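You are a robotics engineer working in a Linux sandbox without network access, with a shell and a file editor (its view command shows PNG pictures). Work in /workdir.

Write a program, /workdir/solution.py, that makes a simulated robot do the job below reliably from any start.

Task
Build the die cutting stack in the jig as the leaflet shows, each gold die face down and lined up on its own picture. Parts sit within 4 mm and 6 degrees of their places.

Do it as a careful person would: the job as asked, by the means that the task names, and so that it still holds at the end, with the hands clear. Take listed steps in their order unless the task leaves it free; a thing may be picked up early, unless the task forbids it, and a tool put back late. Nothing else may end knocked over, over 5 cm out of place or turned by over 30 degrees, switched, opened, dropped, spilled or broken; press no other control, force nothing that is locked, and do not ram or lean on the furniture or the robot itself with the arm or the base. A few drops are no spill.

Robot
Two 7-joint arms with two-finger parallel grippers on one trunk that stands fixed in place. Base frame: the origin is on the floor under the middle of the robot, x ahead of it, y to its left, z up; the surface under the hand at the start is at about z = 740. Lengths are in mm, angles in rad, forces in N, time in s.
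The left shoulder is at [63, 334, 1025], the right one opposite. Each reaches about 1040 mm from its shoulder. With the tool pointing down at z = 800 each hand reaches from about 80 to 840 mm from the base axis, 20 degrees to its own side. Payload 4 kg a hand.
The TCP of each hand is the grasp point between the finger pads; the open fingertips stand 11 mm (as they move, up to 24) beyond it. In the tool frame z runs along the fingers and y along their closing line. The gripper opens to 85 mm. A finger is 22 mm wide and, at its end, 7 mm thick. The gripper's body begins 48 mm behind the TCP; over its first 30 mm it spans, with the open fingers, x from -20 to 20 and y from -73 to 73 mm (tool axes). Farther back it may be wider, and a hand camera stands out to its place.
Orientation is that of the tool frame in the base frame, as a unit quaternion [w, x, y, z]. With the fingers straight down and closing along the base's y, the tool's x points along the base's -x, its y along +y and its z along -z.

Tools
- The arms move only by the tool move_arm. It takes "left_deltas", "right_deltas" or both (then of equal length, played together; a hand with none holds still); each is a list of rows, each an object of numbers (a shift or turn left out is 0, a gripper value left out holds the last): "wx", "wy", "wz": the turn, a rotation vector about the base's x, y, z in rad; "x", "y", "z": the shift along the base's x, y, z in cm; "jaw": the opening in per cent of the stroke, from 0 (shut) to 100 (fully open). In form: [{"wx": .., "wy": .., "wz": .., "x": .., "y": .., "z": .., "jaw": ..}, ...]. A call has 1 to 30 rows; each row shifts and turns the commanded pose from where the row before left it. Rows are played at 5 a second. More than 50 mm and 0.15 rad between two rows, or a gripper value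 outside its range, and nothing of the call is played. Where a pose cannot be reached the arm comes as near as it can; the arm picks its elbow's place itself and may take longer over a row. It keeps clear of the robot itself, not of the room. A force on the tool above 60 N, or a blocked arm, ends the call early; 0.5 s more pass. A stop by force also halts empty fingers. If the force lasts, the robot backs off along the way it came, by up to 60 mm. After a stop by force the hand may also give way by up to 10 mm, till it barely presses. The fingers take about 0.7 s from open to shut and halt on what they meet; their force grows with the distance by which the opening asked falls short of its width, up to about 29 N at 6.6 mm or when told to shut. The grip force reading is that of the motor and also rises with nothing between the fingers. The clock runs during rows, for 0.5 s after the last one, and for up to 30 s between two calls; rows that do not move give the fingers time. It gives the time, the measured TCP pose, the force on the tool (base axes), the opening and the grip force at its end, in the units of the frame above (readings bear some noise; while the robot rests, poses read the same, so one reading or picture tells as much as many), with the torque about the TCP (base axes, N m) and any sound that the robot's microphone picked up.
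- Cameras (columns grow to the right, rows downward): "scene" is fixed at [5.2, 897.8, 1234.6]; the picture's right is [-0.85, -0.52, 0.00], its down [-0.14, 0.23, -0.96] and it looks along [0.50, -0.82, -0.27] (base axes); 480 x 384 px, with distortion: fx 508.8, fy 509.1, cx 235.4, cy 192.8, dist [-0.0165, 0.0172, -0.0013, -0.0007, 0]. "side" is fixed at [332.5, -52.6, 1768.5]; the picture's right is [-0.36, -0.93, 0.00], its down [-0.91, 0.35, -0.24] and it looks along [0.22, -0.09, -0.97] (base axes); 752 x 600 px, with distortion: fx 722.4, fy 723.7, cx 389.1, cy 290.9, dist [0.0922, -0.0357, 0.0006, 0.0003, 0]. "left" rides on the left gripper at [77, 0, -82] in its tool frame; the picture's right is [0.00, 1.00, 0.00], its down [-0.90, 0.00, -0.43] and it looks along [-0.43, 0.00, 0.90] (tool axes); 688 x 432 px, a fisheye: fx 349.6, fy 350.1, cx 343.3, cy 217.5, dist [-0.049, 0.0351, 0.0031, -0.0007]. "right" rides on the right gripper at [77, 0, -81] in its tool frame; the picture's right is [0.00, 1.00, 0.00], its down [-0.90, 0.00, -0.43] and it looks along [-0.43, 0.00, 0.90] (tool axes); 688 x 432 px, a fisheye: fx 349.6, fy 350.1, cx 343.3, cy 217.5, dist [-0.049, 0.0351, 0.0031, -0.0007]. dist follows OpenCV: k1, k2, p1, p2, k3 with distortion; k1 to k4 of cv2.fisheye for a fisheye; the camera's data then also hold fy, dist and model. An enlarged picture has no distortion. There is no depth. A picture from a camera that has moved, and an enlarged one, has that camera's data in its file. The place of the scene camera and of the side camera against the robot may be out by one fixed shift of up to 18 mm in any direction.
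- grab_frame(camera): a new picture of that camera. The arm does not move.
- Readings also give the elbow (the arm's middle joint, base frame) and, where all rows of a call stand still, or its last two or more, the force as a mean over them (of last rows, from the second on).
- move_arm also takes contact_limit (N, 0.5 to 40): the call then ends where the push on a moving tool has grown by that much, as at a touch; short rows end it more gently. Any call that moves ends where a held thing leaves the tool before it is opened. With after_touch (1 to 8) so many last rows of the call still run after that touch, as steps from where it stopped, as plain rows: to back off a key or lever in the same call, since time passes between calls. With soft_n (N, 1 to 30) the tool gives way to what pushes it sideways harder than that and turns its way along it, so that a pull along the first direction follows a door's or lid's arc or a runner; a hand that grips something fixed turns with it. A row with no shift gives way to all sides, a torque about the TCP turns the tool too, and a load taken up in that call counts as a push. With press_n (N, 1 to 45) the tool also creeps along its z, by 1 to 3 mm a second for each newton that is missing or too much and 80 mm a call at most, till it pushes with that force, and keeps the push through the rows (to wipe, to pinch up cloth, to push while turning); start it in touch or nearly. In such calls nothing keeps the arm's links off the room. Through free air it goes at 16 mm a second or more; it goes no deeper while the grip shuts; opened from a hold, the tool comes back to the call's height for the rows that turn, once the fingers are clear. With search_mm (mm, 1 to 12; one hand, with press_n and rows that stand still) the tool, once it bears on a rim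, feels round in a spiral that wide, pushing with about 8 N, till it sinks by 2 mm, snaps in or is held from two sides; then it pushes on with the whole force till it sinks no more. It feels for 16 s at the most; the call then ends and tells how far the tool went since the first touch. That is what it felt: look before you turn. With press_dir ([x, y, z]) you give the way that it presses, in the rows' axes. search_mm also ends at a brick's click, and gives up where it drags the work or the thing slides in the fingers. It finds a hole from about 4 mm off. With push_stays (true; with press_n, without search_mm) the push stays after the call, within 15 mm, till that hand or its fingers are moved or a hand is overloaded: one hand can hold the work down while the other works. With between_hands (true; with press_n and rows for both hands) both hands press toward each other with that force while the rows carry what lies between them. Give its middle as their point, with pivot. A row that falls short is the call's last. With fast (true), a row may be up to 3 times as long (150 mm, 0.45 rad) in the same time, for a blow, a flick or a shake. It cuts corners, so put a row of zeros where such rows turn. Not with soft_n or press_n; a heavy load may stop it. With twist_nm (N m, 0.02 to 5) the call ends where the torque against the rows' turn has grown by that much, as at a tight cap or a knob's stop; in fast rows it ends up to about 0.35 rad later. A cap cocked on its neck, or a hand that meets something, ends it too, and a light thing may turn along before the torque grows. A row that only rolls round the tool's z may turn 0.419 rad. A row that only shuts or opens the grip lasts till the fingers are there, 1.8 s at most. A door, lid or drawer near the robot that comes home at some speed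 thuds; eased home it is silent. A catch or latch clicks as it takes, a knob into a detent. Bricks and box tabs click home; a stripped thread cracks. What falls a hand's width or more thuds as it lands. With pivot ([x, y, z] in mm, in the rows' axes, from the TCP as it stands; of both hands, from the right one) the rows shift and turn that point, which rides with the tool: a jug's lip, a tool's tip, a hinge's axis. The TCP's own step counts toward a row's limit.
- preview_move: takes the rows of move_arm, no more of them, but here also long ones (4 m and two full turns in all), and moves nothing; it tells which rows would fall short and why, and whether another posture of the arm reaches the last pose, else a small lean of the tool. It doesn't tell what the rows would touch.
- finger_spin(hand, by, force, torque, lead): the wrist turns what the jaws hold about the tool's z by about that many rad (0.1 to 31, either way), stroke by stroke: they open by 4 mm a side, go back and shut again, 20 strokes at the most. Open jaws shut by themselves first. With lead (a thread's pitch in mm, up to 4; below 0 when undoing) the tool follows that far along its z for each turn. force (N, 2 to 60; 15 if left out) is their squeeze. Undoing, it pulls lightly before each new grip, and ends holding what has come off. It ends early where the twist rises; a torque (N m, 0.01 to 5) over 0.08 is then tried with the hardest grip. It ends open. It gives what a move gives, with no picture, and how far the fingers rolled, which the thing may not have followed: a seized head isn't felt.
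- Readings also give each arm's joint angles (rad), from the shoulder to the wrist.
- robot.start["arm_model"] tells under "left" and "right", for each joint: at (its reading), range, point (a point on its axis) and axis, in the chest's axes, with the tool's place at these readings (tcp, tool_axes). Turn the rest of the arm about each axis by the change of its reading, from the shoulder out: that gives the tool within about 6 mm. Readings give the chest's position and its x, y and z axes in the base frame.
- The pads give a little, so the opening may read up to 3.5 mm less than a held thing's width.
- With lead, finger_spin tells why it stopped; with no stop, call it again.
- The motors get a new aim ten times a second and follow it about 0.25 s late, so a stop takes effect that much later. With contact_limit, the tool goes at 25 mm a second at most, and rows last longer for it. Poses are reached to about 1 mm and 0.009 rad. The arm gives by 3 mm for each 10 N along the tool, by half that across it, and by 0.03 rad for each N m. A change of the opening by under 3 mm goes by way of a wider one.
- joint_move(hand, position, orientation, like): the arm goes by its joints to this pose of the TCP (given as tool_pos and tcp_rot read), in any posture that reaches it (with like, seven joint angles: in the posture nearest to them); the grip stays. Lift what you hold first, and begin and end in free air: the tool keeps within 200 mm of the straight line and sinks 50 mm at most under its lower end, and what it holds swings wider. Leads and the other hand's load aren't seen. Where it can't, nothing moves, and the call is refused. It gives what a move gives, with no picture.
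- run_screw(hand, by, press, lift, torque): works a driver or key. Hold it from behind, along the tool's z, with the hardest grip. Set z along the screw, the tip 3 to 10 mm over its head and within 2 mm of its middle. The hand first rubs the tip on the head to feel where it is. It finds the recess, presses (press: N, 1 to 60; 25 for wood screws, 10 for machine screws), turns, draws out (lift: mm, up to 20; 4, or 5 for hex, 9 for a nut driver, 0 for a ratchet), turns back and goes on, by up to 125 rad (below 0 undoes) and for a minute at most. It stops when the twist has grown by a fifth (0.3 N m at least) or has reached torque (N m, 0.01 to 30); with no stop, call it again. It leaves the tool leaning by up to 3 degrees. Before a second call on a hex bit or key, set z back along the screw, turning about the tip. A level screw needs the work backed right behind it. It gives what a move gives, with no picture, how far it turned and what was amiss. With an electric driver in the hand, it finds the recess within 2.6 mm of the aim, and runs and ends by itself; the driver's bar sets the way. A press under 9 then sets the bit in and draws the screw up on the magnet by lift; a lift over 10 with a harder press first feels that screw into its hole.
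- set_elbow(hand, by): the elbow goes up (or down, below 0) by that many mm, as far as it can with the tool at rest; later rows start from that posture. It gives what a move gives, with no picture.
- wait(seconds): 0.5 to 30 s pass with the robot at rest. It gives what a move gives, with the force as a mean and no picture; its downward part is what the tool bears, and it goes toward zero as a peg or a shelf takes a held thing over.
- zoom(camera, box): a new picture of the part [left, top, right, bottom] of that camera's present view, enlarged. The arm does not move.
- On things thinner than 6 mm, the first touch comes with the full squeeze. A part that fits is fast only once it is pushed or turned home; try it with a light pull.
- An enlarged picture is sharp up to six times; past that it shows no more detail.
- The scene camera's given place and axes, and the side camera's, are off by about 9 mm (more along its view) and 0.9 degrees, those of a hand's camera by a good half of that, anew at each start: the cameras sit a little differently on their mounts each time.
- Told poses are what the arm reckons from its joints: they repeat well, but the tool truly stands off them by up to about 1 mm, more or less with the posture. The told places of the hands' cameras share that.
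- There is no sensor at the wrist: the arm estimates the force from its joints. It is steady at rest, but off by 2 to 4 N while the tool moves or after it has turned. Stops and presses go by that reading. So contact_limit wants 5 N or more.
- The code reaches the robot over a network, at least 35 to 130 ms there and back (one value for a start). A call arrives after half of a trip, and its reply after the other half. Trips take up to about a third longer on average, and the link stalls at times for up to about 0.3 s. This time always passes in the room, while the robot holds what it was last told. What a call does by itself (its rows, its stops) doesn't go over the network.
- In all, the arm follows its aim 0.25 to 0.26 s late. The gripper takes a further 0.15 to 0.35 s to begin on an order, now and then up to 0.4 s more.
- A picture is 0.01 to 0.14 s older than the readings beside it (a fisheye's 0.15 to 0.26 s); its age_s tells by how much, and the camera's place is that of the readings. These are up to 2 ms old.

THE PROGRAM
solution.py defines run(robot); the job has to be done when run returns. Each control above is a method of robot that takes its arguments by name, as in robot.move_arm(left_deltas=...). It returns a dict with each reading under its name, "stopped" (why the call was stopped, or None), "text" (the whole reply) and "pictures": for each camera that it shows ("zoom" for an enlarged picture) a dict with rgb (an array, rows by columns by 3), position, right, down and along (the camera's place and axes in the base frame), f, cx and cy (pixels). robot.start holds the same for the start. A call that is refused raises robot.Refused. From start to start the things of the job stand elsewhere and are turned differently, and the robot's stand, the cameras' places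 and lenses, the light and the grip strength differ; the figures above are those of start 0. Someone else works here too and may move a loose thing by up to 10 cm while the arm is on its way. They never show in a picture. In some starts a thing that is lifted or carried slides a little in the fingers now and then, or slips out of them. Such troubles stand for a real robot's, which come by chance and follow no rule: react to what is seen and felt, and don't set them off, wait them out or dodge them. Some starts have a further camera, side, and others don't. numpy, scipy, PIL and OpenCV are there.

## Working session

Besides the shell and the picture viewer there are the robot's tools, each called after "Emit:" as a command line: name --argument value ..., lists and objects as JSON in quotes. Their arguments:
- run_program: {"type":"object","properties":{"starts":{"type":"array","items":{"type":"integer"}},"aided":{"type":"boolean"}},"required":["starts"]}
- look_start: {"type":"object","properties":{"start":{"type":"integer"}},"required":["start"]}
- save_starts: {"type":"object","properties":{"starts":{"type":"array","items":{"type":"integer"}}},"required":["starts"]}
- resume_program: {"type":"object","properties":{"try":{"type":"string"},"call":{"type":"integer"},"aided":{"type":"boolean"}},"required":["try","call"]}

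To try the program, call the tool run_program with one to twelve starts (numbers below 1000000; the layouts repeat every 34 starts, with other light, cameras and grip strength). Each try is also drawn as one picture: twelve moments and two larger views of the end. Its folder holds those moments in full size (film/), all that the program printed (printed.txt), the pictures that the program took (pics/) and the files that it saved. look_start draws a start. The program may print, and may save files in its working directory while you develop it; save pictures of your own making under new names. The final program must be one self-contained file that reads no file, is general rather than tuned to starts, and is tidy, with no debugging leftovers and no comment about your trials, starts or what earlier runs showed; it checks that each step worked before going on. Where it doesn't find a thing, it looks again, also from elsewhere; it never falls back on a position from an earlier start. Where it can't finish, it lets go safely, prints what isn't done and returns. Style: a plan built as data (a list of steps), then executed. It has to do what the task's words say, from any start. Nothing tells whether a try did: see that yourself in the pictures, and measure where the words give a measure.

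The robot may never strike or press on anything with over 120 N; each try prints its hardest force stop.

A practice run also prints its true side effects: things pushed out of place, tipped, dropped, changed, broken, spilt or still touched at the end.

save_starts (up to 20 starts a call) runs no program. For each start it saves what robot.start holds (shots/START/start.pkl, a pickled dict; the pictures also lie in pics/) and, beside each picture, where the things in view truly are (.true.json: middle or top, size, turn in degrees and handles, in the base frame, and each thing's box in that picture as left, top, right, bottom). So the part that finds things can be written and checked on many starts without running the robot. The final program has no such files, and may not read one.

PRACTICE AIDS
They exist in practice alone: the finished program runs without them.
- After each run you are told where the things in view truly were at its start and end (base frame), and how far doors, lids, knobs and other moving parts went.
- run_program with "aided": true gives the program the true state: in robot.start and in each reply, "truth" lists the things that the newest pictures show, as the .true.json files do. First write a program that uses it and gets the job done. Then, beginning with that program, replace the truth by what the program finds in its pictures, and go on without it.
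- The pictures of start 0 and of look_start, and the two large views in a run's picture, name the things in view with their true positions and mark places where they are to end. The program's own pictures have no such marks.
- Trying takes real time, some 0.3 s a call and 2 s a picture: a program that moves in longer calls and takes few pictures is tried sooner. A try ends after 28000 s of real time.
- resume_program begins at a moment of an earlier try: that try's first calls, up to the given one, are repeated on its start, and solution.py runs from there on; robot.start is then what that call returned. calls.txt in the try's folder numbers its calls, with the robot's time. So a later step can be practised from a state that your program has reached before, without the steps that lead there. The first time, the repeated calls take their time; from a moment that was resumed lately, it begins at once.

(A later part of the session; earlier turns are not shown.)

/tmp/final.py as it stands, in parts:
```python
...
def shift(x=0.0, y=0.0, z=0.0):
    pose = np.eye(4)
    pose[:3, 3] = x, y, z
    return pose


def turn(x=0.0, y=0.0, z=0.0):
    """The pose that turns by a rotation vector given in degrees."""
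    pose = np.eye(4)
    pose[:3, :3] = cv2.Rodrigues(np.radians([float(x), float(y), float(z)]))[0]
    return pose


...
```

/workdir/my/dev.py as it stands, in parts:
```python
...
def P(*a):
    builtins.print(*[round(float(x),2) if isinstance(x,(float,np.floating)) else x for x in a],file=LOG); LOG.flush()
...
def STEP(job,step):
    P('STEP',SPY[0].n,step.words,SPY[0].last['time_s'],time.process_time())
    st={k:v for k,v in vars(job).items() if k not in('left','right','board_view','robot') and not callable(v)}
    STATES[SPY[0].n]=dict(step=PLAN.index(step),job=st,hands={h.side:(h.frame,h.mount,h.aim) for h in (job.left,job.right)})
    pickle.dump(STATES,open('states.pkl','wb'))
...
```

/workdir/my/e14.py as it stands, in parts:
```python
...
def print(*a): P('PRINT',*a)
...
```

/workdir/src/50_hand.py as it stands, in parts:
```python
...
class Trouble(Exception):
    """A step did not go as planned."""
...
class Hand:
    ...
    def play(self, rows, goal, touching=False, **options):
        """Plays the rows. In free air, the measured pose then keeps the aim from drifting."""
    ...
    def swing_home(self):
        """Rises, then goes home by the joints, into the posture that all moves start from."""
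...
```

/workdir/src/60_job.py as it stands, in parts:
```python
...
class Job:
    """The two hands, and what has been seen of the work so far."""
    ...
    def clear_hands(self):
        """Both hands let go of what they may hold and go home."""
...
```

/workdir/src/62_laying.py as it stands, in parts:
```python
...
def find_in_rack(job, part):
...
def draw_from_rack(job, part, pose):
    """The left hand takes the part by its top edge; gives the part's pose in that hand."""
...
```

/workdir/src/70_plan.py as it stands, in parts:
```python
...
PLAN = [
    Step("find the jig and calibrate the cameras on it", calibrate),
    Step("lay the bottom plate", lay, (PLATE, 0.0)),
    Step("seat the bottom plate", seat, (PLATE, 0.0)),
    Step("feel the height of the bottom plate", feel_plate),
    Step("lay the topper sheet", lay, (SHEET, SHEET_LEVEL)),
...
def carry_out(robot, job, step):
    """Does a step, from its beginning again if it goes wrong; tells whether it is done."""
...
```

Emit:
run_program --starts '[408,411,414,417,420,423,426,429,432,435,438,441]'

```text
start 408: the program ran to its end; ended at 653 s after 365 calls; force stops 0; side effects: none; picture: runs/047_start408/film.png
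truly, at the start (base frame, mm): green cutting plate middle [595.0, 124.0, 827.0], turned -95.0 degrees; garden topper sheet middle [591.0, 74.0, 826.0], turned -95.0 degrees; wild rose die middle [544.0, -503.0, 776.0], turned -45.0 degrees; butterfly die middle [641.0, -312.0, 776.0], turned -120.0 degrees; tulip die middle [519.0, -435.0, 776.0], turned -45.0 degrees; heart die middle [614.0, -474.0, 776.0], turned -97.0 degrees; teacup die middle [495.0, -367.0, 776.0], turned -35.0 degrees; bow die middle [591.0, -407.0, 776.0], turned -85.0 degrees; bluebird die middle [692.0, -448.0, 776.0], turned -50.0 degrees; oak leaf die middle [566.0, -341.0, 776.0], turned -65.0 degrees; gift tag die middle [668.0, -380.0, 776.0], turned -80.0 degrees; milky shim middle [600.0, 174.0, 827.0], turned -95.0 degrees; green cutting plate middle [604.0, 224.0, 827.0], turned -95.0 degrees; die board middle [593.0, -407.0, 758.0], turned -70.0 degrees; plate rack middle [597.0, 146.0, 759.0], turned -95.0 degrees; ink cube middle [548.0, -710.0, 750.0], turned -100.0 degrees
truly, at the end (base frame, mm): green cutting plate middle [634.0, -109.0, 792.0], turned -90.0 degrees; garden topper sheet middle [632.0, -110.0, 793.0], turned -90.0 degrees; wild rose die middle [680.0, -61.0, 794.0], turned -90.0 degrees; butterfly die middle [680.0, -107.0, 794.0], turned -110.0 degrees; tulip die middle [680.0, -158.0, 794.0], turned -75.0 degrees; heart die middle [630.0, -61.0, 794.0], turned -101.0 degrees; teacup die middle [633.0, -110.0, 794.0], turned -90.0 degrees; bow die middle [633.0, -158.0, 794.0], turned -80.0 degrees; bluebird die middle [584.0, -63.0, 794.0], turned -89.0 degrees; oak leaf die middle [584.0, -107.0, 794.0], turned -127.0 degrees; gift tag die middle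 [586.0, -156.0, 794.0], turned -66.0 degrees; milky shim middle [633.0, -109.0, 795.0], turned -90.0 degrees; green cutting plate middle [633.0, -109.0, 797.0], turned -90.0 degrees; die board middle [593.0, -407.0, 758.0], turned -70.0 degrees
The stack is built.

start 411: the program ran to its end; ended at 672 s after 379 calls; force stops 0; side effects: none; picture: runs/047_start411/film.png
truly, at the start (base frame, mm): green cutting plate middle [670.0, 105.0, 827.0], turned -86.0 degrees; garden topper sheet middle [673.0, 55.0, 826.0], turned -86.0 degrees; wild rose die middle [544.0, -449.0, 776.0], turned -79.0 degrees; butterfly die middle [731.0, -345.0, 776.0], turned -154.0 degrees; tulip die middle [562.0, -379.0, 776.0], turned -79.0 degrees; heart die middle [618.0, -465.0, 776.0], turned -131.0 degrees; teacup die middle [579.0, -309.0, 776.0], turned -69.0 degrees; bow die middle [637.0, -397.0, 776.0], turned -119.0 degrees; bluebird die middle [698.0, -487.0, 776.0], turned -84.0 degrees; oak leaf die middle [653.0, -327.0, 776.0], turned -99.0 degrees; gift tag die middle [716.0, -416.0, 776.0], turned -114.0 degrees; milky shim middle [667.0, 155.0, 827.0], turned -86.0 degrees; green cutting plate middle [663.0, 205.0, 827.0], turned -86.0 degrees; plate rack middle [668.0, 127.0, 759.0], turned -86.0 degrees; die board middle [639.0, -397.0, 758.0], turned -104.0 degrees
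truly, at the end (base frame, mm): green cutting plate middle [684.0, -110.0, 792.0], turned -90.0 degrees; garden topper sheet middle [683.0, -111.0, 793.0], turned -90.0 degrees; wild rose die middle [730.0, -62.0, 794.0], turned -90.0 degrees; butterfly die middle [731.0, -109.0, 794.0], turned -110.0 degrees; tulip die middle [730.0, -159.0, 794.0], turned -74.0 degrees; heart die middle [682.0, -63.0, 794.0], turned -104.0 degrees; teacup die middle [682.0, -110.0, 794.0], turned -90.0 degrees; bow die middle [683.0, -159.0, 794.0], turned -79.0 degrees; bluebird die middle [634.0, -63.0, 794.0], turned -88.0 degrees; oak leaf die middle [634.0, -108.0, 794.0], turned -126.0 degrees; gift tag die middle [637.0, -157.0, 794.0], turned -65.0 degrees; milky shim middle [682.0, -109.0, 795.0], turned -90.0 degrees; green cutting plate middle [683.0, -110.0, 797.0], turned -90.0 degrees; die board middle [639.0, -397.0, 758.0], turned -104.0 degrees
Trying to lay the bottom plate: stopped in row 1 (left hand): the held thing left the tool; the commanded pose is now the measured one
The stack is built.

start 414: the program ran to its end; ended at 661 s after 373 calls; force stops 0; side effects: none; picture: runs/047_start414/film.png
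truly, at the start (base frame, mm): green cutting plate middle [649.0, 234.0, 827.0], turned -63.0 degrees; garden topper sheet middle [672.0, 189.0, 826.0], turned -63.0 degrees; wild rose die middle [541.0, -431.0, 776.0], turned -74.0 degrees; butterfly die middle [718.0, -311.0, 776.0], turned -149.0 degrees; tulip die middle [552.0, -360.0, 776.0], turned -74.0 degrees; heart die middle [616.0, -440.0, 776.0], turned -126.0 degrees; teacup die middle [564.0, -289.0, 776.0], turned -64.0 degrees; bow die middle [629.0, -371.0, 776.0], turned -114.0 degrees; bluebird die middle [697.0, -455.0, 776.0], turned -79.0 degrees; oak leaf die middle [639.0, -300.0, 776.0], turned -94.0 degrees; gift tag die middle [709.0, -383.0, 776.0], turned -109.0 degrees; milky shim middle [627.0, 278.0, 827.0], turned -63.0 degrees; green cutting plate middle [605.0, 323.0, 827.0], turned -63.0 degrees; die board middle [630.0, -371.0, 758.0], turned -99.0 degrees; plate rack middle [639.0, 254.0, 759.0], turned -63.0 degrees
truly, at the end (base frame, mm): green cutting plate middle [633.0, -59.0, 792.0], turned -90.0 degrees; garden topper sheet middle [634.0, -59.0, 793.0], turned -90.0 degrees; wild rose die middle [680.0, -12.0, 794.0], turned -90.0 degrees; butterfly die middle [680.0, -57.0, 794.0], turned -110.0 degrees; tulip die middle [680.0, -107.0, 794.0], turned -75.0 degrees; heart die middle [631.0, -10.0, 794.0], turned -103.0 degrees; teacup die middle [634.0, -59.0, 794.0], turned -89.0 degrees; bow die middle [633.0, -108.0, 794.0], turned -79.0 degrees; bluebird die middle [585.0, -12.0, 794.0], turned -90.0 degrees; oak leaf die middle [584.0, -58.0, 794.0], turned -126.0 degrees; gift tag die middle [587.0, -105.0, 794.0], turned -65.0 degrees; milky shim middle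 [632.0, -59.0, 795.0], turned -90.0 degrees; green cutting plate middle [633.0, -59.0, 797.0], turned -90.0 degrees; die board middle [630.0, -371.0, 758.0], turned -99.0 degrees; ink cube middle [548.0, -660.0, 750.0], turned -100.0 degrees; plate rack middle [639.0, 254.0, 759.0], turned -64.0 degrees
The stack is built.

start 417: the program ran to its end; ended at 256 s after 142 calls; force stops 0; side effects: none; picture: runs/047_start417/film.png
truly, at the start (base frame, mm): green cutting plate middle [610.0, 244.0, 827.0], turned -106.0 degrees; garden topper sheet middle [596.0, 196.0, 826.0], turned -106.0 degrees; wild rose die middle [535.0, -367.0, 776.0], turned -83.0 degrees; butterfly die middle [729.0, -276.0, 776.0], turned -158.0 degrees; tulip die middle [557.0, -298.0, 776.0], turned -83.0 degrees; heart die middle [608.0, -387.0, 776.0], turned -135.0 degrees; teacup die middle [580.0, -230.0, 776.0], turned -73.0 degrees; bow die middle [631.0, -321.0, 776.0], turned -123.0 degrees; bluebird die middle [685.0, -415.0, 776.0], turned -88.0 degrees; oak leaf die middle [652.0, -253.0, 776.0], turned -103.0 degrees; gift tag die middle [708.0, -346.0, 776.0], turned -118.0 degrees; milky shim middle [624.0, 292.0, 827.0], turned -106.0 degrees; green cutting plate middle [638.0, 340.0, 827.0], turned -106.0 degrees; die board middle [632.0, -322.0, 758.0], turned -108.0 degrees; plate rack middle [617.0, 266.0, 759.0], turned -106.0 degrees
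truly, at the end (base frame, mm): green cutting plate middle [635.0, 231.0, 836.0], turned 74.0 degrees; garden topper sheet middle [595.0, 190.0, 826.0], turned 74.0 degrees; wild rose die middle [535.0, -367.0, 776.0], turned -83.0 degrees; butterfly die middle [729.0, -276.0, 776.0], turned -158.0 degrees; tulip die middle [557.0, -298.0, 776.0], turned -83.0 degrees; heart die middle [608.0, -387.0, 776.0], turned -135.0 degrees; teacup die middle [580.0, -230.0, 776.0], turned -73.0 degrees; bow die middle [631.0, -321.0, 776.0], turned -123.0 degrees; bluebird die middle [685.0, -415.0, 776.0], turned -88.0 degrees; oak leaf die middle [652.0, -253.0, 776.0], turned -103.0 degrees; gift tag die middle [708.0, -346.0, 776.0], turned -118.0 degrees; milky shim middle [624.0, 292.0, 827.0], turned -106.0 degrees; green cutting plate middle [638.0, 340.0, 827.0], turned -106.0 degrees; ink cube middle [548.0, -610.0, 750.0], turned -100.0 degrees; die board middle [632.0, -322.0, 758.0], turned -108.0 degrees; plate rack middle [617.0, 266.0, 759.0], turned -106.0 degrees
Trying to lay the bottom plate: stopped in row 11 (left hand): the held thing left the tool; the commanded pose is now the measured one
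Trying to lay the bottom plate: the green plate is neither in the rack nor in the jig
Trying to lay the bottom plate: the green plate is neither in the rack nor in the jig
Trying to lay the bottom plate: the green plate is neither in the rack nor in the jig
Trying to lay the bottom plate: the green plate is neither in the rack nor in the jig
Not done: lay the bottom plate; seat the bottom plate; feel the height of the bottom plate; lay the topper sheet; centre the topper sheet; set the tulip die on its picture; set the butterfly die on its picture; set the wild rose die on its picture; set the bow die on its picture; set the teacup die on its picture; set the heart die on its picture; set the gift tag die on its picture; set the oak leaf die on its picture; set the bluebird die on its picture; check all dies; lay the shim; seat the shim; lay the top plate; seat the top plate; check the finished stack

start 420: the program ran to its end; ended at 580 s after 328 calls; force stops 0; side effects: none; picture: runs/047_start420/film.png
truly, at the start (base frame, mm): green cutting plate middle [588.0, 77.0, 827.0], turned -111.0 degrees; garden topper sheet middle [571.0, 30.0, 826.0], turned -111.0 degrees; wild rose die middle [581.0, -529.0, 776.0], turned -78.0 degrees; butterfly die middle [766.0, -421.0, 776.0], turned -153.0 degrees; tulip die middle [597.0, -458.0, 776.0], turned -78.0 degrees; heart die middle [655.0, -543.0, 776.0], turned -130.0 degrees; teacup die middle [613.0, -388.0, 776.0], turned -68.0 degrees; bow die middle [673.0, -474.0, 776.0], turned -118.0 degrees; bluebird die middle [735.0, -563.0, 776.0], turned -83.0 degrees; oak leaf die middle [688.0, -405.0, 776.0], turned -98.0 degrees; gift tag die middle [752.0, -493.0, 776.0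], turned -113.0 degrees; milky shim middle [606.0, 123.0, 827.0], turned -111.0 degrees; green cutting plate middle [624.0, 170.0, 827.0], turned -111.0 degrees; plate rack middle [596.0, 98.0, 759.0], turned -111.0 degrees; die board middle [674.0, -475.0, 758.0], turned -103.0 degrees
truly, at the end (base frame, mm): green cutting plate middle [683.0, -160.0, 792.0], turned -90.0 degrees; garden topper sheet middle [684.0, -160.0, 793.0], turned -90.0 degrees; wild rose die middle [731.0, -113.0, 794.0], turned -90.0 degrees; butterfly die middle [731.0, -157.0, 794.0], turned -110.0 degrees; tulip die middle [732.0, -208.0, 794.0], turned -75.0 degrees; heart die middle [682.0, -111.0, 794.0], turned -102.0 degrees; teacup die middle [683.0, -161.0, 794.0], turned -90.0 degrees; bow die middle [683.0, -209.0, 794.0], turned -80.0 degrees; bluebird die middle [636.0, -113.0, 794.0], turned -88.0 degrees; oak leaf die middle [636.0, -158.0, 794.0], turned -127.0 degrees; gift tag die middle [639.0, -206.0, 794.0], turned -66.0 degrees; milky shim middle [683.0, -159.0, 795.0], turned -90.0 degrees; green cutting plate middle [683.0, -159.0, 797.0], turned -90.0 degrees; die board middle [674.0, -475.0, 758.0], turned -103.0 degrees
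The stack is built.

start 423: the program ran to its end; ended at 614 s after 351 calls; force stops 0; side effects: none; picture: runs/047_start423/film.png
truly, at the start (base frame, mm): green cutting plate middle [682.0, 200.0, 827.0], turned -61.0 degrees; garden topper sheet middle [706.0, 156.0, 826.0], turned -61.0 degrees; wild rose die middle [525.0, -434.0, 776.0], turned -64.0 degrees; butterfly die middle [679.0, -286.0, 776.0], turned -139.0 degrees; tulip die middle [524.0, -362.0, 776.0], turned -64.0 degrees; heart die middle [600.0, -430.0, 776.0], turned -116.0 degrees; teacup die middle [523.0, -290.0, 776.0], turned -54.0 degrees; bow die middle [601.0, -360.0, 776.0], turned -104.0 degrees; bluebird die middle [683.0, -431.0, 776.0], turned -69.0 degrees; oak leaf die middle [599.0, -288.0, 776.0], turned -84.0 degrees; gift tag die middle [682.0, -359.0, 776.0], turned -99.0 degrees; milky shim middle [657.0, 243.0, 827.0], turned -61.0 degrees; green cutting plate middle [633.0, 287.0, 827.0], turned -61.0 degrees; die board middle [603.0, -360.0, 758.0], turned -89.0 degrees; plate rack middle [671.0, 219.0, 759.0], turned -61.0 degrees
truly, at the end (base frame, mm): green cutting plate middle [683.0, -59.0, 792.0], turned -90.0 degrees; garden topper sheet middle [683.0, -60.0, 793.0], turned -90.0 degrees; wild rose die middle [729.0, -13.0, 794.0], turned -90.0 degrees; butterfly die middle [731.0, -57.0, 794.0], turned -109.0 degrees; tulip die middle [731.0, -107.0, 794.0], turned -76.0 degrees; heart die middle [683.0, -11.0, 794.0], turned -102.0 degrees; teacup die middle [683.0, -61.0, 794.0], turned -90.0 degrees; bow die middle [684.0, -108.0, 794.0], turned -80.0 degrees; bluebird die middle [635.0, -13.0, 794.0], turned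 -88.0 degrees; oak leaf die middle [635.0, -58.0, 794.0], turned -126.0 degrees; gift tag die middle [637.0, -107.0, 794.0], turned -66.0 degrees; milky shim middle [683.0, -59.0, 795.0], turned -90.0 degrees; green cutting plate middle [683.0, -59.0, 797.0], turned -90.0 degrees; die board middle [603.0, -360.0, 758.0], turned -89.0 degrees
The stack is built.

start 426: the program ran to its end; ended at 601 s after 333 calls; force stops 0; side effects: none; picture: runs/047_start426/film.png
truly, at the start (base frame, mm): green cutting plate middle [484.0, 96.0, 827.0], turned -113.0 degrees; garden topper sheet middle [465.0, 50.0, 826.0], turned -113.0 degrees; wild rose die middle [467.0, -536.0, 776.0], turned -45.0 degrees; butterfly die middle [565.0, -346.0, 776.0], turned -120.0 degrees; tulip die middle [443.0, -468.0, 776.0], turned -45.0 degrees; heart die middle [537.0, -508.0, 776.0], turned -97.0 degrees; teacup die middle [418.0, -400.0, 776.0], turned -35.0 degrees; bow die middle [515.0, -441.0, 776.0], turned -85.0 degrees; bluebird die middle [615.0, -482.0, 776.0], turned -50.0 degrees; oak leaf die middle [490.0, -374.0, 776.0], turned -65.0 degrees; gift tag die middle [591.0, -413.0, 776.0], turned -80.0 degrees; milky shim middle [504.0, 142.0, 827.0], turned -113.0 degrees; green cutting plate middle [524.0, 188.0, 827.0], turned -113.0 degrees; die board middle [517.0, -440.0, 758.0], turned -70.0 degrees; plate rack middle [493.0, 117.0, 759.0], turned -113.0 degrees
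truly, at the end (base frame, mm): green cutting plate middle [583.0, -159.0, 792.0], turned -90.0 degrees; garden topper sheet middle [584.0, -160.0, 793.0], turned -90.0 degrees; wild rose die middle [631.0, -112.0, 794.0], turned -90.0 degrees; butterfly die middle [631.0, -157.0, 794.0], turned -109.0 degrees; tulip die middle [631.0, -207.0, 794.0], turned -74.0 degrees; heart die middle [583.0, -111.0, 794.0], turned -102.0 degrees; teacup die middle [584.0, -161.0, 794.0], turned -90.0 degrees; bow die middle [583.0, -209.0, 794.0], turned -80.0 degrees; bluebird die middle [536.0, -113.0, 794.0], turned -88.0 degrees; oak leaf die middle [535.0, -158.0, 794.0], turned -126.0 degrees; gift tag die middle [539.0, -206.0, 794.0], turned -65.0 degrees; milky shim middle [584.0, -159.0, 795.0], turned -90.0 degrees; green cutting plate middle [583.0, -159.0, 797.0], turned -90.0 degrees; die board middle [517.0, -440.0, 758.0], turned -70.0 degrees
The stack is built.

start 429: the program ran to its end; ended at 629 s after 344 calls; force stops 0; side effects: none; picture: runs/047_start429/film.png
truly, at the start (base frame, mm): green cutting plate middle [661.0, 120.0, 827.0], turned -108.0 degrees; garden topper sheet middle [645.0, 73.0, 826.0], turned -108.0 degrees; wild rose die middle [530.0, -551.0, 776.0], turned -55.0 degrees; butterfly die middle [659.0, -381.0, 776.0], turned -130.0 degrees; tulip die middle [517.0, -480.0, 776.0], turned -55.0 degrees; heart die middle [604.0, -535.0, 776.0], turned -107.0 degrees; teacup die middle [505.0, -409.0, 776.0], turned -45.0 degrees; bow die middle [593.0, -465.0, 776.0], turned -95.0 degrees; bluebird die middle [685.0, -523.0, 776.0], turned -60.0 degrees; oak leaf die middle [580.0, -395.0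, 776.0], turned -75.0 degrees; gift tag die middle [673.0, -452.0, 776.0], turned -90.0 degrees; milky shim middle [677.0, 168.0, 827.0], turned -108.0 degrees; green cutting plate middle [693.0, 215.0, 827.0], turned -108.0 degrees; die board middle [595.0, -466.0, 758.0], turned -80.0 degrees; plate rack middle [668.0, 141.0, 759.0], turned -108.0 degrees
truly, at the end (base frame, mm): green cutting plate middle [633.0, -160.0, 792.0], turned -90.0 degrees; garden topper sheet middle [633.0, -161.0, 793.0], turned -90.0 degrees; wild rose die middle [680.0, -110.0, 794.0], turned -90.0 degrees; butterfly die middle [681.0, -159.0, 794.0], turned -110.0 degrees; tulip die middle [681.0, -207.0, 794.0], turned -74.0 degrees; heart die middle [632.0, -112.0, 794.0], turned -103.0 degrees; teacup die middle [633.0, -159.0, 794.0], turned -90.0 degrees; bow die middle [635.0, -209.0, 794.0], turned -79.0 degrees; bluebird die middle [585.0, -113.0, 794.0], turned -88.0 degrees; oak leaf die middle [585.0, -158.0, 794.0], turned -125.0 degrees; gift tag die middle [588.0, -207.0, 794.0], turned -66.0 degrees; milky shim middle [633.0, -159.0, 795.0], turned -90.0 degrees; green cutting plate middle [633.0, -159.0, 797.0], turned -90.0 degrees; die board middle [595.0, -466.0, 758.0], turned -80.0 degrees
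The stack is built.

start 432: the program ran to its end; ended at 618 s after 334 calls; force stops 0; side effects: none; picture: runs/047_start432/film.png
truly, at the start (base frame, mm): green cutting plate middle [689.0, 139.0, 827.0], turned -123.0 degrees; garden topper sheet middle [661.0, 98.0, 826.0], turned -123.0 degrees; wild rose die middle [580.0, -462.0, 776.0], turned -79.0 degrees; butterfly die middle [768.0, -361.0, 776.0], turned -154.0 degrees; tulip die middle [598.0, -392.0, 776.0], turned -79.0 degrees; heart die middle [654.0, -479.0, 776.0], turned -131.0 degrees; teacup die middle [617.0, -323.0, 776.0], turned -69.0 degrees; bow die middle [673.0, -411.0, 776.0], turned -119.0 degrees; bluebird die middle [732.0, -502.0, 776.0], turned -84.0 degrees; oak leaf die middle [690.0, -342.0, 776.0], turned -99.0 degrees; gift tag die middle [751.0, -432.0, 776.0], turned -114.0 degrees; milky shim middle [716.0, 181.0, 827.0], turned -123.0 degrees; green cutting plate middle [744.0, 223.0, 827.0], turned -123.0 degrees; die board middle [675.0, -412.0, 758.0], turned -104.0 degrees
truly, at the end (base frame, mm): green cutting plate middle [733.0, -110.0, 792.0], turned -90.0 degrees; garden topper sheet middle [734.0, -110.0, 793.0], turned -90.0 degrees; wild rose die middle [782.0, -63.0, 794.0], turned -90.0 degrees; butterfly die middle [782.0, -108.0, 794.0], turned -110.0 degrees; tulip die middle [781.0, -157.0, 794.0], turned -74.0 degrees; heart die middle [732.0, -61.0, 794.0], turned -102.0 degrees; teacup die middle [732.0, -111.0, 794.0], turned -90.0 degrees; bow die middle [733.0, -159.0, 794.0], turned -80.0 degrees; bluebird die middle [685.0, -63.0, 794.0], turned -89.0 degrees; oak leaf die middle [685.0, -109.0,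 794.0], turned -126.0 degrees; gift tag die middle [688.0, -156.0, 794.0], turned -65.0 degrees; milky shim middle [732.0, -109.0, 795.0], turned -90.0 degrees; green cutting plate middle [733.0, -110.0, 797.0], turned -90.0 degrees; die board middle [675.0, -412.0, 758.0], turned -104.0 degrees
The stack is built.

start 435: the program ran to its end; ended at 636 s after 350 calls; force stops 0; side effects: none; picture: runs/047_start435/film.png
truly, at the start (base frame, mm): green cutting plate middle [693.0, 76.0, 827.0], turned -58.0 degrees; garden topper sheet middle [719.0, 33.0, 826.0], turned -58.0 degrees; wild rose die middle [601.0, -510.0, 776.0], turned -56.0 degrees; butterfly die middle [733.0, -342.0, 776.0], turned -131.0 degrees; tulip die middle [590.0, -439.0, 776.0], turned -56.0 degrees; heart die middle [676.0, -495.0, 776.0], turned -108.0 degrees; teacup die middle [579.0, -367.0, 776.0], turned -46.0 degrees; bow die middle [666.0, -425.0, 776.0], turned -96.0 degrees; bluebird die middle [757.0, -485.0, 776.0], turned -61.0 degrees; oak leaf die middle [654.0, -355.0, 776.0], turned -76.0 degrees; gift tag die middle [746.0, -413.0, 776.0], turned -91.0 degrees; milky shim middle [667.0, 119.0, 827.0], turned -58.0 degrees; green cutting plate middle [641.0, 161.0, 827.0], turned -58.0 degrees; die board middle [668.0, -426.0, 758.0], turned -81.0 degrees; plate rack middle [681.0, 95.0, 759.0], turned -58.0 degrees
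truly, at the end (base frame, mm): green cutting plate middle [683.0, -159.0, 792.0], turned -90.0 degrees; garden topper sheet middle [683.0, -159.0, 793.0], turned -90.0 degrees; wild rose die middle [731.0, -111.0, 794.0], turned -89.0 degrees; butterfly die middle [731.0, -157.0, 794.0], turned -112.0 degrees; tulip die middle [730.0, -207.0, 794.0], turned -76.0 degrees; heart die middle [681.0, -110.0, 794.0], turned -102.0 degrees; teacup die middle [684.0, -159.0, 794.0], turned -90.0 degrees; bow die middle [683.0, -209.0, 794.0], turned -79.0 degrees; bluebird die middle [634.0, -112.0, 794.0], turned -87.0 degrees; oak leaf die middle [635.0, -158.0, 794.0], turned -125.0 degrees; gift tag die middle [637.0, -205.0, 794.0], turned -63.0 degrees; milky shim middle [682.0, -159.0, 795.0], turned -90.0 degrees; green cutting plate middle [683.0, -159.0, 797.0], turned -90.0 degrees; die board middle [668.0, -426.0, 758.0], turned -81.0 degrees
The stack is built.

start 438: the program ran to its end; ended at 619 s after 355 calls; force stops 0; side effects: none; picture: runs/047_start438/film.png
truly, at the start (base frame, mm): green cutting plate middle [684.0, 81.0, 827.0], turned -86.0 degrees; garden topper sheet middle [687.0, 31.0, 826.0], turned -86.0 degrees; wild rose die middle [572.0, -481.0, 776.0], turned -61.0 degrees; butterfly die middle [719.0, -326.0, 776.0], turned -136.0 degrees; tulip die middle [568.0, -409.0, 776.0], turned -61.0 degrees; heart die middle [648.0, -474.0, 776.0], turned -113.0 degrees; teacup die middle [564.0, -338.0, 776.0], turned -51.0 degrees; bow die middle [645.0, -404.0, 776.0], turned -101.0 degrees; bluebird die middle [730.0, -471.0, 776.0], turned -66.0 degrees; oak leaf die middle [640.0, -332.0, 776.0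], turned -81.0 degrees; gift tag die middle [726.0, -399.0, 776.0], turned -96.0 degrees; milky shim middle [681.0, 131.0, 827.0], turned -86.0 degrees; green cutting plate middle [677.0, 181.0, 827.0], turned -86.0 degrees; die board middle [647.0, -404.0, 758.0], turned -86.0 degrees
truly, at the end (base frame, mm): green cutting plate middle [733.0, -159.0, 792.0], turned -90.0 degrees; garden topper sheet middle [734.0, -159.0, 793.0], turned -90.0 degrees; wild rose die middle [781.0, -110.0, 794.0], turned -89.0 degrees; butterfly die middle [781.0, -158.0, 794.0], turned -111.0 degrees; tulip die middle [781.0, -206.0, 794.0], turned -76.0 degrees; heart die middle [733.0, -110.0, 794.0], turned -103.0 degrees; teacup die middle [734.0, -159.0, 794.0], turned -91.0 degrees; bow die middle [734.0, -208.0, 794.0], turned -79.0 degrees; bluebird die middle [685.0, -112.0, 794.0], turned -88.0 degrees; oak leaf die middle [685.0, -157.0, 794.0], turned -127.0 degrees; gift tag die middle [688.0, -205.0, 794.0], turned -66.0 degrees; milky shim middle [733.0, -159.0, 795.0], turned -90.0 degrees; green cutting plate middle [733.0, -159.0, 797.0], turned -90.0 degrees; die board middle [647.0, -404.0, 758.0], turned -86.0 degrees
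The stack is built.

start 441: the program ran to its end; ended at 642 s after 346 calls; force stops 0; side effects: none; picture: runs/047_start441/film.png
truly, at the start (base frame, mm): green cutting plate middle [656.0, 189.0, 827.0], turned -93.0 degrees; garden topper sheet middle [653.0, 139.0, 826.0], turned -93.0 degrees; wild rose die middle [602.0, -361.0, 776.0], turned -63.0 degrees; butterfly die middle [753.0, -210.0, 776.0], turned -138.0 degrees; tulip die middle [599.0, -289.0, 776.0], turned -63.0 degrees; heart die middle [677.0, -356.0, 776.0], turned -115.0 degrees; teacup die middle [597.0, -217.0, 776.0], turned -53.0 degrees; bow die middle [677.0, -285.0, 776.0], turned -103.0 degrees; bluebird die middle [760.0, -355.0, 776.0], turned -68.0 degrees; oak leaf die middle [673.0, -214.0, 776.0], turned -83.0 degrees; gift tag die middle [758.0, -283.0, 776.0], turned -98.0 degrees; milky shim middle [659.0, 239.0, 827.0], turned -93.0 degrees; green cutting plate middle [661.0, 289.0, 827.0], turned -93.0 degrees; die board middle [678.0, -286.0, 758.0], turned -88.0 degrees
truly, at the end (base frame, mm): green cutting plate middle [683.0, -9.0, 792.0], turned -90.0 degrees; garden topper sheet middle [684.0, -10.0, 793.0], turned -90.0 degrees; wild rose die middle [733.0, 38.0, 794.0], turned -90.0 degrees; butterfly die middle [731.0, -8.0, 794.0], turned -111.0 degrees; tulip die middle [731.0, -58.0, 794.0], turned -75.0 degrees; heart die middle [682.0, 39.0, 794.0], turned -103.0 degrees; teacup die middle [683.0, -11.0, 794.0], turned -90.0 degrees; bow die middle [683.0, -57.0, 794.0], turned -79.0 degrees; bluebird die middle [635.0, 37.0, 794.0], turned -88.0 degrees; oak leaf die middle [635.0, -8.0, 794.0], turned -127.0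 degrees; gift tag die middle [637.0, -56.0, 794.0], turned -63.0 degrees; milky shim middle [683.0, -9.0, 795.0], turned -90.0 degrees; green cutting plate middle [684.0, -9.0, 797.0], turned -90.0 degrees; ink cube middle [598.0, -610.0, 750.0], turned -100.0 degrees
The stack is built.
```

View /workdir/runs/047_start417/film.png

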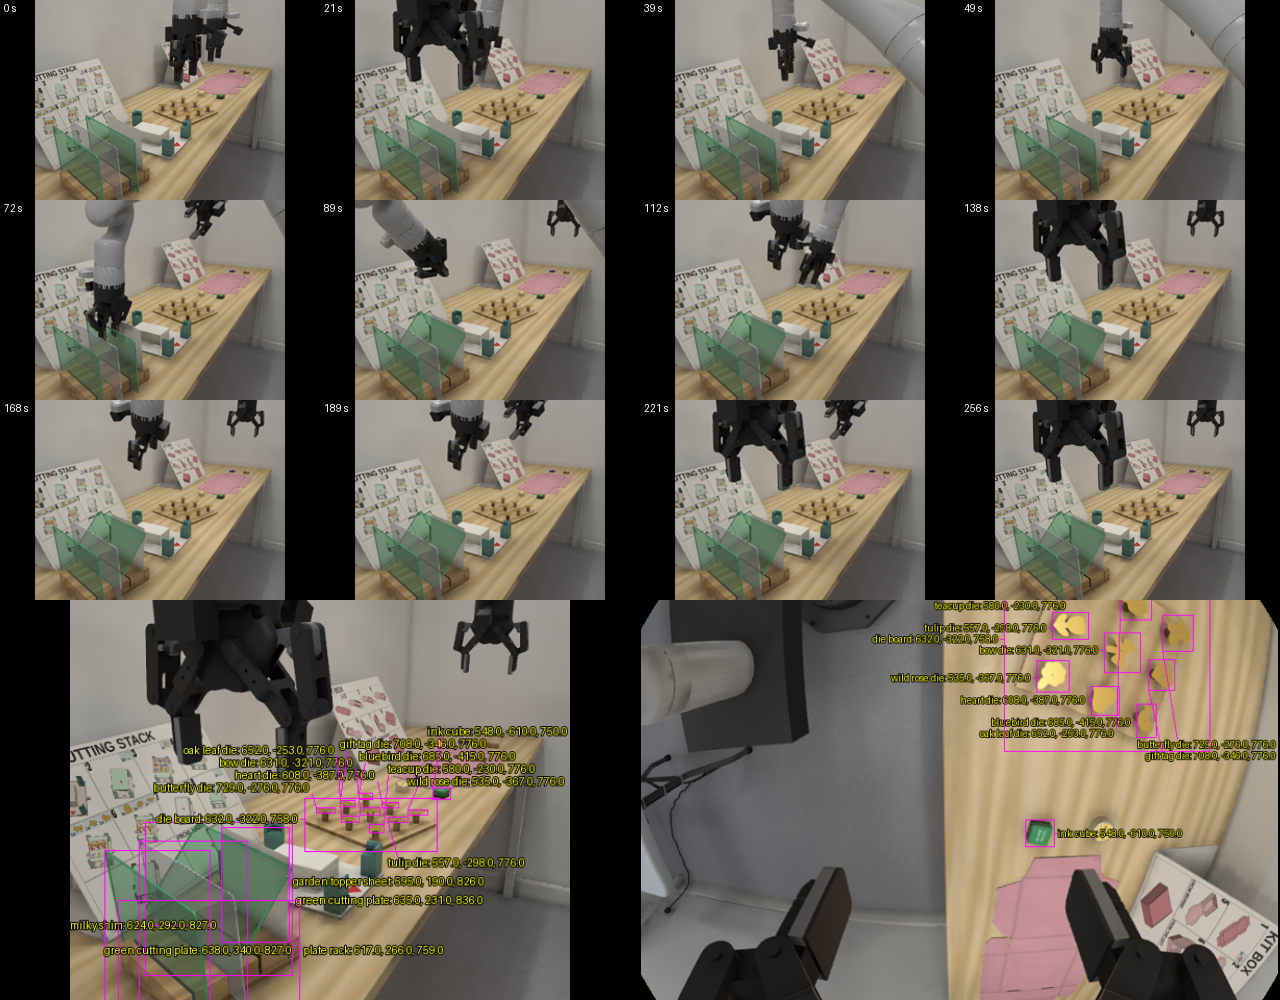

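```bash
cd /workdir && cp solution.py old/solution_047.py; sed -n 40,60p runs/047_start417/calls.txt; ls runs/047_start417/pics | grep png | tr '\n' ' '; grep -h "left the tool\|slipped" runs/0*/printed.txt | sort | uniq -c; grep -l "left the tool\|slipped" runs/0*/printed.txt
```

```text
40 72.0 s move_arm
41 72.0 s zoom
42 72.1 s zoom
43 74.4 s move_arm
44 76.5 s move_arm
45 78.3 s move_arm
46 80.9 s move_arm
47 82.0 s move_arm
48 83.2 s move_arm
49 84.3 s move_arm
50 89.5 s joint_move
51 91.0 s move_arm
52 92.2 s move_arm
53 93.3 s move_arm
54 98.4 s joint_move
55 102.5 s move_arm
56 106.2 s move_arm
57 106.3 s zoom
58 106.4 s zoom
59 110.0 s move_arm
60 112.1 s move_arm
000_left.png 000_right.png 000_scene.png 000_side.png 007_zoom.png 010_zoom.png 012_zoom.png 015_zoom.png 017_zoom.png 020_zoom.png 022_zoom.png 026_zoom.png 029_zoom.png 032_zoom.png 034_zoom.png 037_zoom.png 039_zoom.png 045_zoom.png 046_zoom.png 048_zoom.png 049_zoom.png 052_zoom.png 053_zoom.png 073_zoom.png 074_zoom.png 078_zoom.png 079_zoom.png 081_zoom.png 082_zoom.png 084_zoom.png 085_zoom.png 100_zoom.png 101_zoom.png 104_zoom.png 105_zoom.png 108_zoom.png 109_zoom.png 111_zoom.png 112_zoom.png 125_zoom.png 126_zoom.png 130_zoom.png 131_zoom.png 133_zoom.png 134_zoom.png 136_zoom.png 137_zoom.png 151_zoom.png 152_zoom.png 155_zoom.png 156_zoom.png 159_zoom.png 160_zoom.png 162_zoom.png 163_zoom.png       1 Stopped, because stopped in row 11 (right hand): the held thing left the tool; the command
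      1 Trying to check all dies: stopped in row 3 (right hand): the held thing left the tool; the
      1 Trying to lay the bottom plate: stopped in row 1 (left hand): the held thing left the tool; the commanded pose is now the measured one
      1 Trying to lay the bottom plate: stopped in row 11 (left hand): the held thing left the tool; the commanded pose is now the measured one
      1 Trying to lay the bottom plate: stopped in row 8 (left hand): the held thing left the tool
      1 Trying to lay the shim: stopped in row 6 (left hand): the held thing left the tool; the co
      1 Trying to lay the top plate: stopped in row 1 (left hand): the held thing left the tool; t
runs/021_start33/printed.txt
runs/032_start61/printed.txt
runs/043_start309/printed.txt
runs/043_start323/printed.txt
runs/046_start344/printed.txt
runs/047_start411/printed.txt
runs/047_start417/printed.txt
```

```bash
cd /workdir && cat my/mk.sh my/dev.py my/lib.py my/state.py my/final.py; cat my/e14.py; python3 -c "
import cv2; print(cv2.__version__, hasattr(cv2,'createLineSegmentDetector')); cv2.createLineSegmentDetector()"; nproc; sed -n 331,346p solution.py
```

```text
#!/bin/bash
cd /workdir; cat src/*.py my/dev.py "$@" > solution.py; echo "run=guard(run)" >> solution.py

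import pickle,time,builtins
np.set_printoptions(precision=2, suppress=True, linewidth=190)
LOG=open('log.txt','w'); SPY=[None]
def P(*a):
    builtins.print(*[round(float(x),2) if isinstance(x,(float,np.floating)) else x for x in a],file=LOG); LOG.flush()
def print(*a):
    P('PRINT',*a); builtins.print(' '.join(map(str,a))[:90])
def DEBUG(*a): P(' ',SPY[0].n,*a)
class Spy:
    def __init__(s,robot):
        s.r=robot; s.start=robot.start; s.Refused=robot.Refused; s.truth=robot.start.get('truth'); s.n=0; s.last=robot.start; SPY[0]=s; s.rec=[]
    def __getattr__(s,k):
        def f(**kw):
            s.n+=1; r=getattr(s.r,k)(**kw)
            if r.get('truth') and r['pictures']: s.truth=r['truth']
            if 'time_s' in r: s.last=r
            if r.get('stopped'): P('  STOP',s.n,k,r['stopped'])
            for key in r:
                if k not in ('zoom','grab_frame','preview_move') and key not in s.start and key!='truth' and 'joints allow' not in key and 'mean force' not in key and not key.startswith('stopped'): P('  NOTE',s.n,key,'::',r[key] if r[key]!=key else '')
            s.rec.append((k,kw,{a:b for a,b in r.items() if a!='pictures'}))
            return r
        return f
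    def tr(s,name): return [t for t in s.truth or [] if name in t['name']]
    def show(s,*names):
        for n in names:
            for t in s.tr(n): P('    T',t['name'],t['centre'],t['yaw'],t['tilt'],t['foot_top_z'])
def TRUTH(hand,name,pose):
    p=hand.frame@pose; ts=SPY[0].tr(name.split()[0] if 'green' in name else name)
    if ts:
        t=min(ts,key=lambda t:norm(t['centre']-p[:3,3])); P('      truth',name,t['centre'],t['yaw'],t['tilt'],'diff',t['centre']-p[:3,3])
def SHOW(v,edges,pose):
    im=np.ascontiguousarray(np.clip(v.rgb*(0.7+0.3*v.clear[...,None]),0,255).astype(np.uint8)[...,::-1])
    for u in v.project(carry(pose,edges[:,:3])):
        if abs(u).max()<5000: cv2.circle(im,(int(u[0]*16),int(u[1]*16)),14,(0,0,255),-1,cv2.LINE_AA,4)
    cv2.imwrite(f'show{SPY[0].n:03d}.jpg',im)
def STEP(job,step):
    P('STEP',SPY[0].n,step.words,SPY[0].last['time_s'],time.process_time())
    st={k:v for k,v in vars(job).items() if k not in('left','right','board_view','robot') and not callable(v)}
    STATES[SPY[0].n]=dict(step=PLAN.index(step),job=st,hands={h.side:(h.frame,h.mount,h.aim) for h in (job.left,job.right)})
    pickle.dump(STATES,open('states.pkl','wb'))
STATES={}
def six(p): return np.r_[p[:3,3],rotvec(p)]
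def guard(f):
    def g(robot):
        robot=Spy(robot)
        try: f(robot)
        except Exception:
            import traceback; P(traceback.format_exc()[-700:]); builtins.print('EXC')
        P('END',robot.n); pickle.dump(robot.rec,open('rec.pkl','wb'))
    return g
import glob,pickle,json,sys,re,time
sys.path.insert(0,'/workdir/my')
for _f in sorted(glob.glob('/workdir/src/*.py')): exec(compile(open(_f).read(),_f,'exec'))
from mont import mont
np.set_printoptions(precision=2, suppress=True, linewidth=170)
def pic(f):
    f=f[:-4] if f.endswith('.png') else f
    d=json.load(open(f+'.json')); d['rgb']=cv2.imread(f+'.png')[...,::-1].copy(); return d
def draw(v,pts=(),col=(255,0,0),im=None,r=1):
    im=np.ascontiguousarray(np.clip(v.rgb*(0.6+0.4*v.clear[...,None]),0,255).astype(np.uint8)[...,::-1]) if im is None else im
    if len(pts):
        for u in v.project(np.asarray(pts)[:,:3]):
            if abs(u).max()<5000: cv2.circle(im,(int(u[0]*16),int(u[1]*16)),int(r*16),col,-1,cv2.LINE_AA,4)
    return im
def undist(d,f=None,size=None):
    K=np.array([[d['f'],0,d['cx']],[0,d['fy'],d['cy']],[0,0,1.]]); h,w=d['rgb'].shape[:2]; f=f or d['f']; w,h=size or (w,h)
    N=np.array([[f,0,w/2],[0,f,h/2],[0,0,1.]])
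    m=(cv2.fisheye.initUndistortRectifyMap if d['model']=='fisheye' else cv2.initUndistortRectifyMap)(K,np.array(d['dist'],float),np.eye(3),N,(w,h),cv2.CV_32FC1)
    return dict(d,rgb=cv2.remap(d['rgb'],*m,cv2.INTER_LINEAR),f=f,cx=w/2,cy=h/2)
def truth(s):
    th={}
    for c in ['side','scene','left','right']:
        for t in json.load(open(f'/workdir/shots/{s}/pics/000_{c}.true.json'))['things']: th[(t['name'],tuple(t['centre']))]=t
    return list(th.values())
def six(p): return np.r_[p[:3,3],rotvec(p)]
def logof(run): return pickle.load(open(f'/workdir/runs/{run}/log.pkl','rb'))
def cal_of(run):
    o={}
    for l in open(f'runs/{run}/log.txt'):
        if l.startswith(('right [','left [')):
            a,b=[np.array(x.split(),float) for x in re.findall(r'\[(.*?)\]',l)]; o[l.split()[0]]=(nudge(a),nudge(b))
    return o
DEBUG=SHOW=TRUTH=lambda *a:None

class Run:
    "views of a dev run by call number"
    def __init__(s,run):
        s.d=glob.glob(f'/workdir/runs/{run}')[0]; s.rec=pickle.load(open(s.d+'/rec.pkl','rb')); s.S=pickle.load(open(s.d+'/states.pkl','rb'))
        s.z=dict(zip([i for i,r in enumerate(s.rec,1) if r[0]=='zoom'],sorted(glob.glob(s.d+'/pics/*_zoom.png'),key=lambda f:int(f.split('/')[-1].split('_')[0]))))
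    def state(s,n): return s.S[max(c for c in s.S if c<n)]
    def reading(s,n): return next(r[2] for r in s.rec[:n][::-1] if 'time_s' in r[2])
    def hand(s,n,side):
        h=Hand.__new__(Hand); h.side=side; h.frame,h.mount,_=s.state(n)['hands'][side]; h.note(s.reading(n)); return h
    def view(s,n):
        side=s.rec[n-1][1]['camera']; h=s.hand(n,side); o=s.hand(n,'left' if side=='right' else 'right')
        v=View(pic(s.z[n]),h.mount,h.frame); own=h.solids(); v.hide([own[1]]+own[4:]+o.solids(3.0)); return v
    def truth(s,n,name): return [t for t in s.rec[n-1][2].get('truth',[]) if name in t['name']]
# usage: state.py RUN CALL [go] -> my/st.py defining restore(robot) (and run, if go)
import pickle,sys,numpy as np,base64
S=pickle.load(open(f'/workdir/runs/{sys.argv[1]}/states.pkl','rb')); n=int(sys.argv[2]); k=max(c for c in S if c<=n)
out=f'''
import base64
ST=pickle.loads(base64.b64decode({base64.b64encode(pickle.dumps(S[k]))!r}))
_Job=Job
def restore(robot):
    job=_Job(robot); vars(job).update(ST['job'])
    for h in (job.left,job.right):
        f,m,a=ST['hands'][h.side]; h.adopt_frame(f); h.mount=m
        if apart(a,h.pose)[0]<4: h.aim=a
    return job
'''
if len(sys.argv)>3: out+=f"Job=restore; PLAN[:]=PLAN[ST['step']:][:{sys.argv[3]}]\n"
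open('/workdir/my/st.py','w').write(out); print(k,{c:S[c]['step'] for c in S})
# builds the final solution.py without debug lines
import glob,re,subprocess,sys
s=''.join(open(f).read() for f in sorted(glob.glob('/workdir/src/*.py')))
out=[l for l in s.split('\n') if not re.match(r'\s*(DEBUG|SHOW|TRUTH|STEP)\(',l) and not l.endswith('# DEBUG')]
dst=sys.argv[1] if len(sys.argv)>1 else '/workdir/solution.py'
open(dst,'w').write('\n'.join(out)); compile('\n'.join(out),dst,'exec')
print(len(out),'lines; long:',[i+1 for i,l in enumerate(out) if len(l)>100])
# practice only: stage a drop of each die somewhere on its way
_release=release_die; DONE=set(); RNG=[None]
def release_die(hand,name,goal,held):
    if name not in DONE:
        DONE.add(name)
        if RNG[0] is None: RNG[0]=np.random.default_rng(int(abs(hand.frame[0,3])*1000))
        f=RNG[0].uniform(0.05,0.8)
        level = level_pose(*held[:3, 3], yaw_of(held)) @ turn(x=180); above = shift(z=28) @ goal
        tool = hand.within_reach(above @ inv(level), above[:3, 3])
        hand.move(blend(hand.aim,tool,f)); P('DROP',name,f,(hand.pose@held)[:3,3])
        hand.set_jaw(hand.gap+6); hand.snap((hand.pose@held)[:3,3]-[0,0,60],100); SPY[0].show(name.split()[-1])
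        raise Trouble('staged drop')
    _release(hand,name,goal,held)
def print(*a): P('PRINT',*a)
def run(robot):
    job=Job(robot)
    for step in PLAN[:15]: P('RESULT',step.words,carry_out(robot,job,step))
    job.clear_hands()
4.12.0 True
2
    for reach in reaches:
        matches, visible = [], []
        for k, (view, model) in enumerate(zip(views, models)):
            edges = carry_edges(place(values, k), model)
            seen = view.sees(edges[:, :3])
            good, found, normals = seek_edges(view, edges, reach, strength, floor)
            good &= seen
            matches.append((model[good, :3], found[good], normals[good],
                            view.pixels_per_mm(edges[good, :3])))
            visible.append(seen.sum())
        for _ in range(5):
            miss = np.concatenate(misses(values, matches))
            slopes = np.stack([(np.concatenate(misses(values + step, matches)) - miss) / 1e-3
                               for step in 1e-3 * np.eye(len(values))], 1)
            weighted = slopes.T / ((reach / 4) ** 2 + miss ** 2) / 10
            values = values - np.linalg.solve(weighted @ slopes + np.diag(spread ** -2),
```

```bash
cd /workdir && cat > my/e15.py <<'E'
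# practice only: let one flat part go somewhere on its way, then look at it
def stage(job,part,rng):
    hand=job.left; pose=find_in_rack(job,part)
    if pose is None: return False
    _m=hand.move
    def m(*p,**k):
        if hand.way_down and p[0] is hand.way_down[0]:
            rows=hand.rows(p,35,7); f=rng.uniform()
            if f<0.35: n=rng.integers(1,4); rows[n]['jaw']=9.0; P('DROP lift',n)
            else:
                _m(*p); rows=hand.rows([shift(hand.home[0, 3] + 200, 100, 220) @ turn(x=90)],25,5)
                n=int(rng.uniform()**1.3*len(rows)*0.75); rows[n]['jaw']=9.0; P('DROP turn',n,len(rows)); rows=rows[:n+5]
            with suppress(Trouble): hand.play(rows,None)
            raise Trouble('staged')
        _m(*p,**k)
    hand.move=m
    with suppress(Trouble): draw_from_rack(job,part,pose)
    hand.move=_m; hand.way_down=[]; job.clear_hands(); return True
def print(*a): P('PRINT',*a)
def run(robot):
    job=Job(robot); carry_out(robot,job,PLAN[0])
    rng=np.random.default_rng(int(abs(job.left.frame[0,3])*1000))
    lays=[s for s in PLAN if s.action is lay]; k=int(rng.integers(4))
    for s in lays[:k]: carry_out(robot,job,s); job.left.swing_home()
    part,level=lays[k].arguments; P('PART',k,part.name)
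    job.slots[level]=find_in_rack(job,part)
    for _ in range(4):
        if not stage(job,part,rng): break
        STEP(job,lays[k])
    job.clear_hands()
E
my/mk.sh my/e15.py
```

```text
(no output)
```

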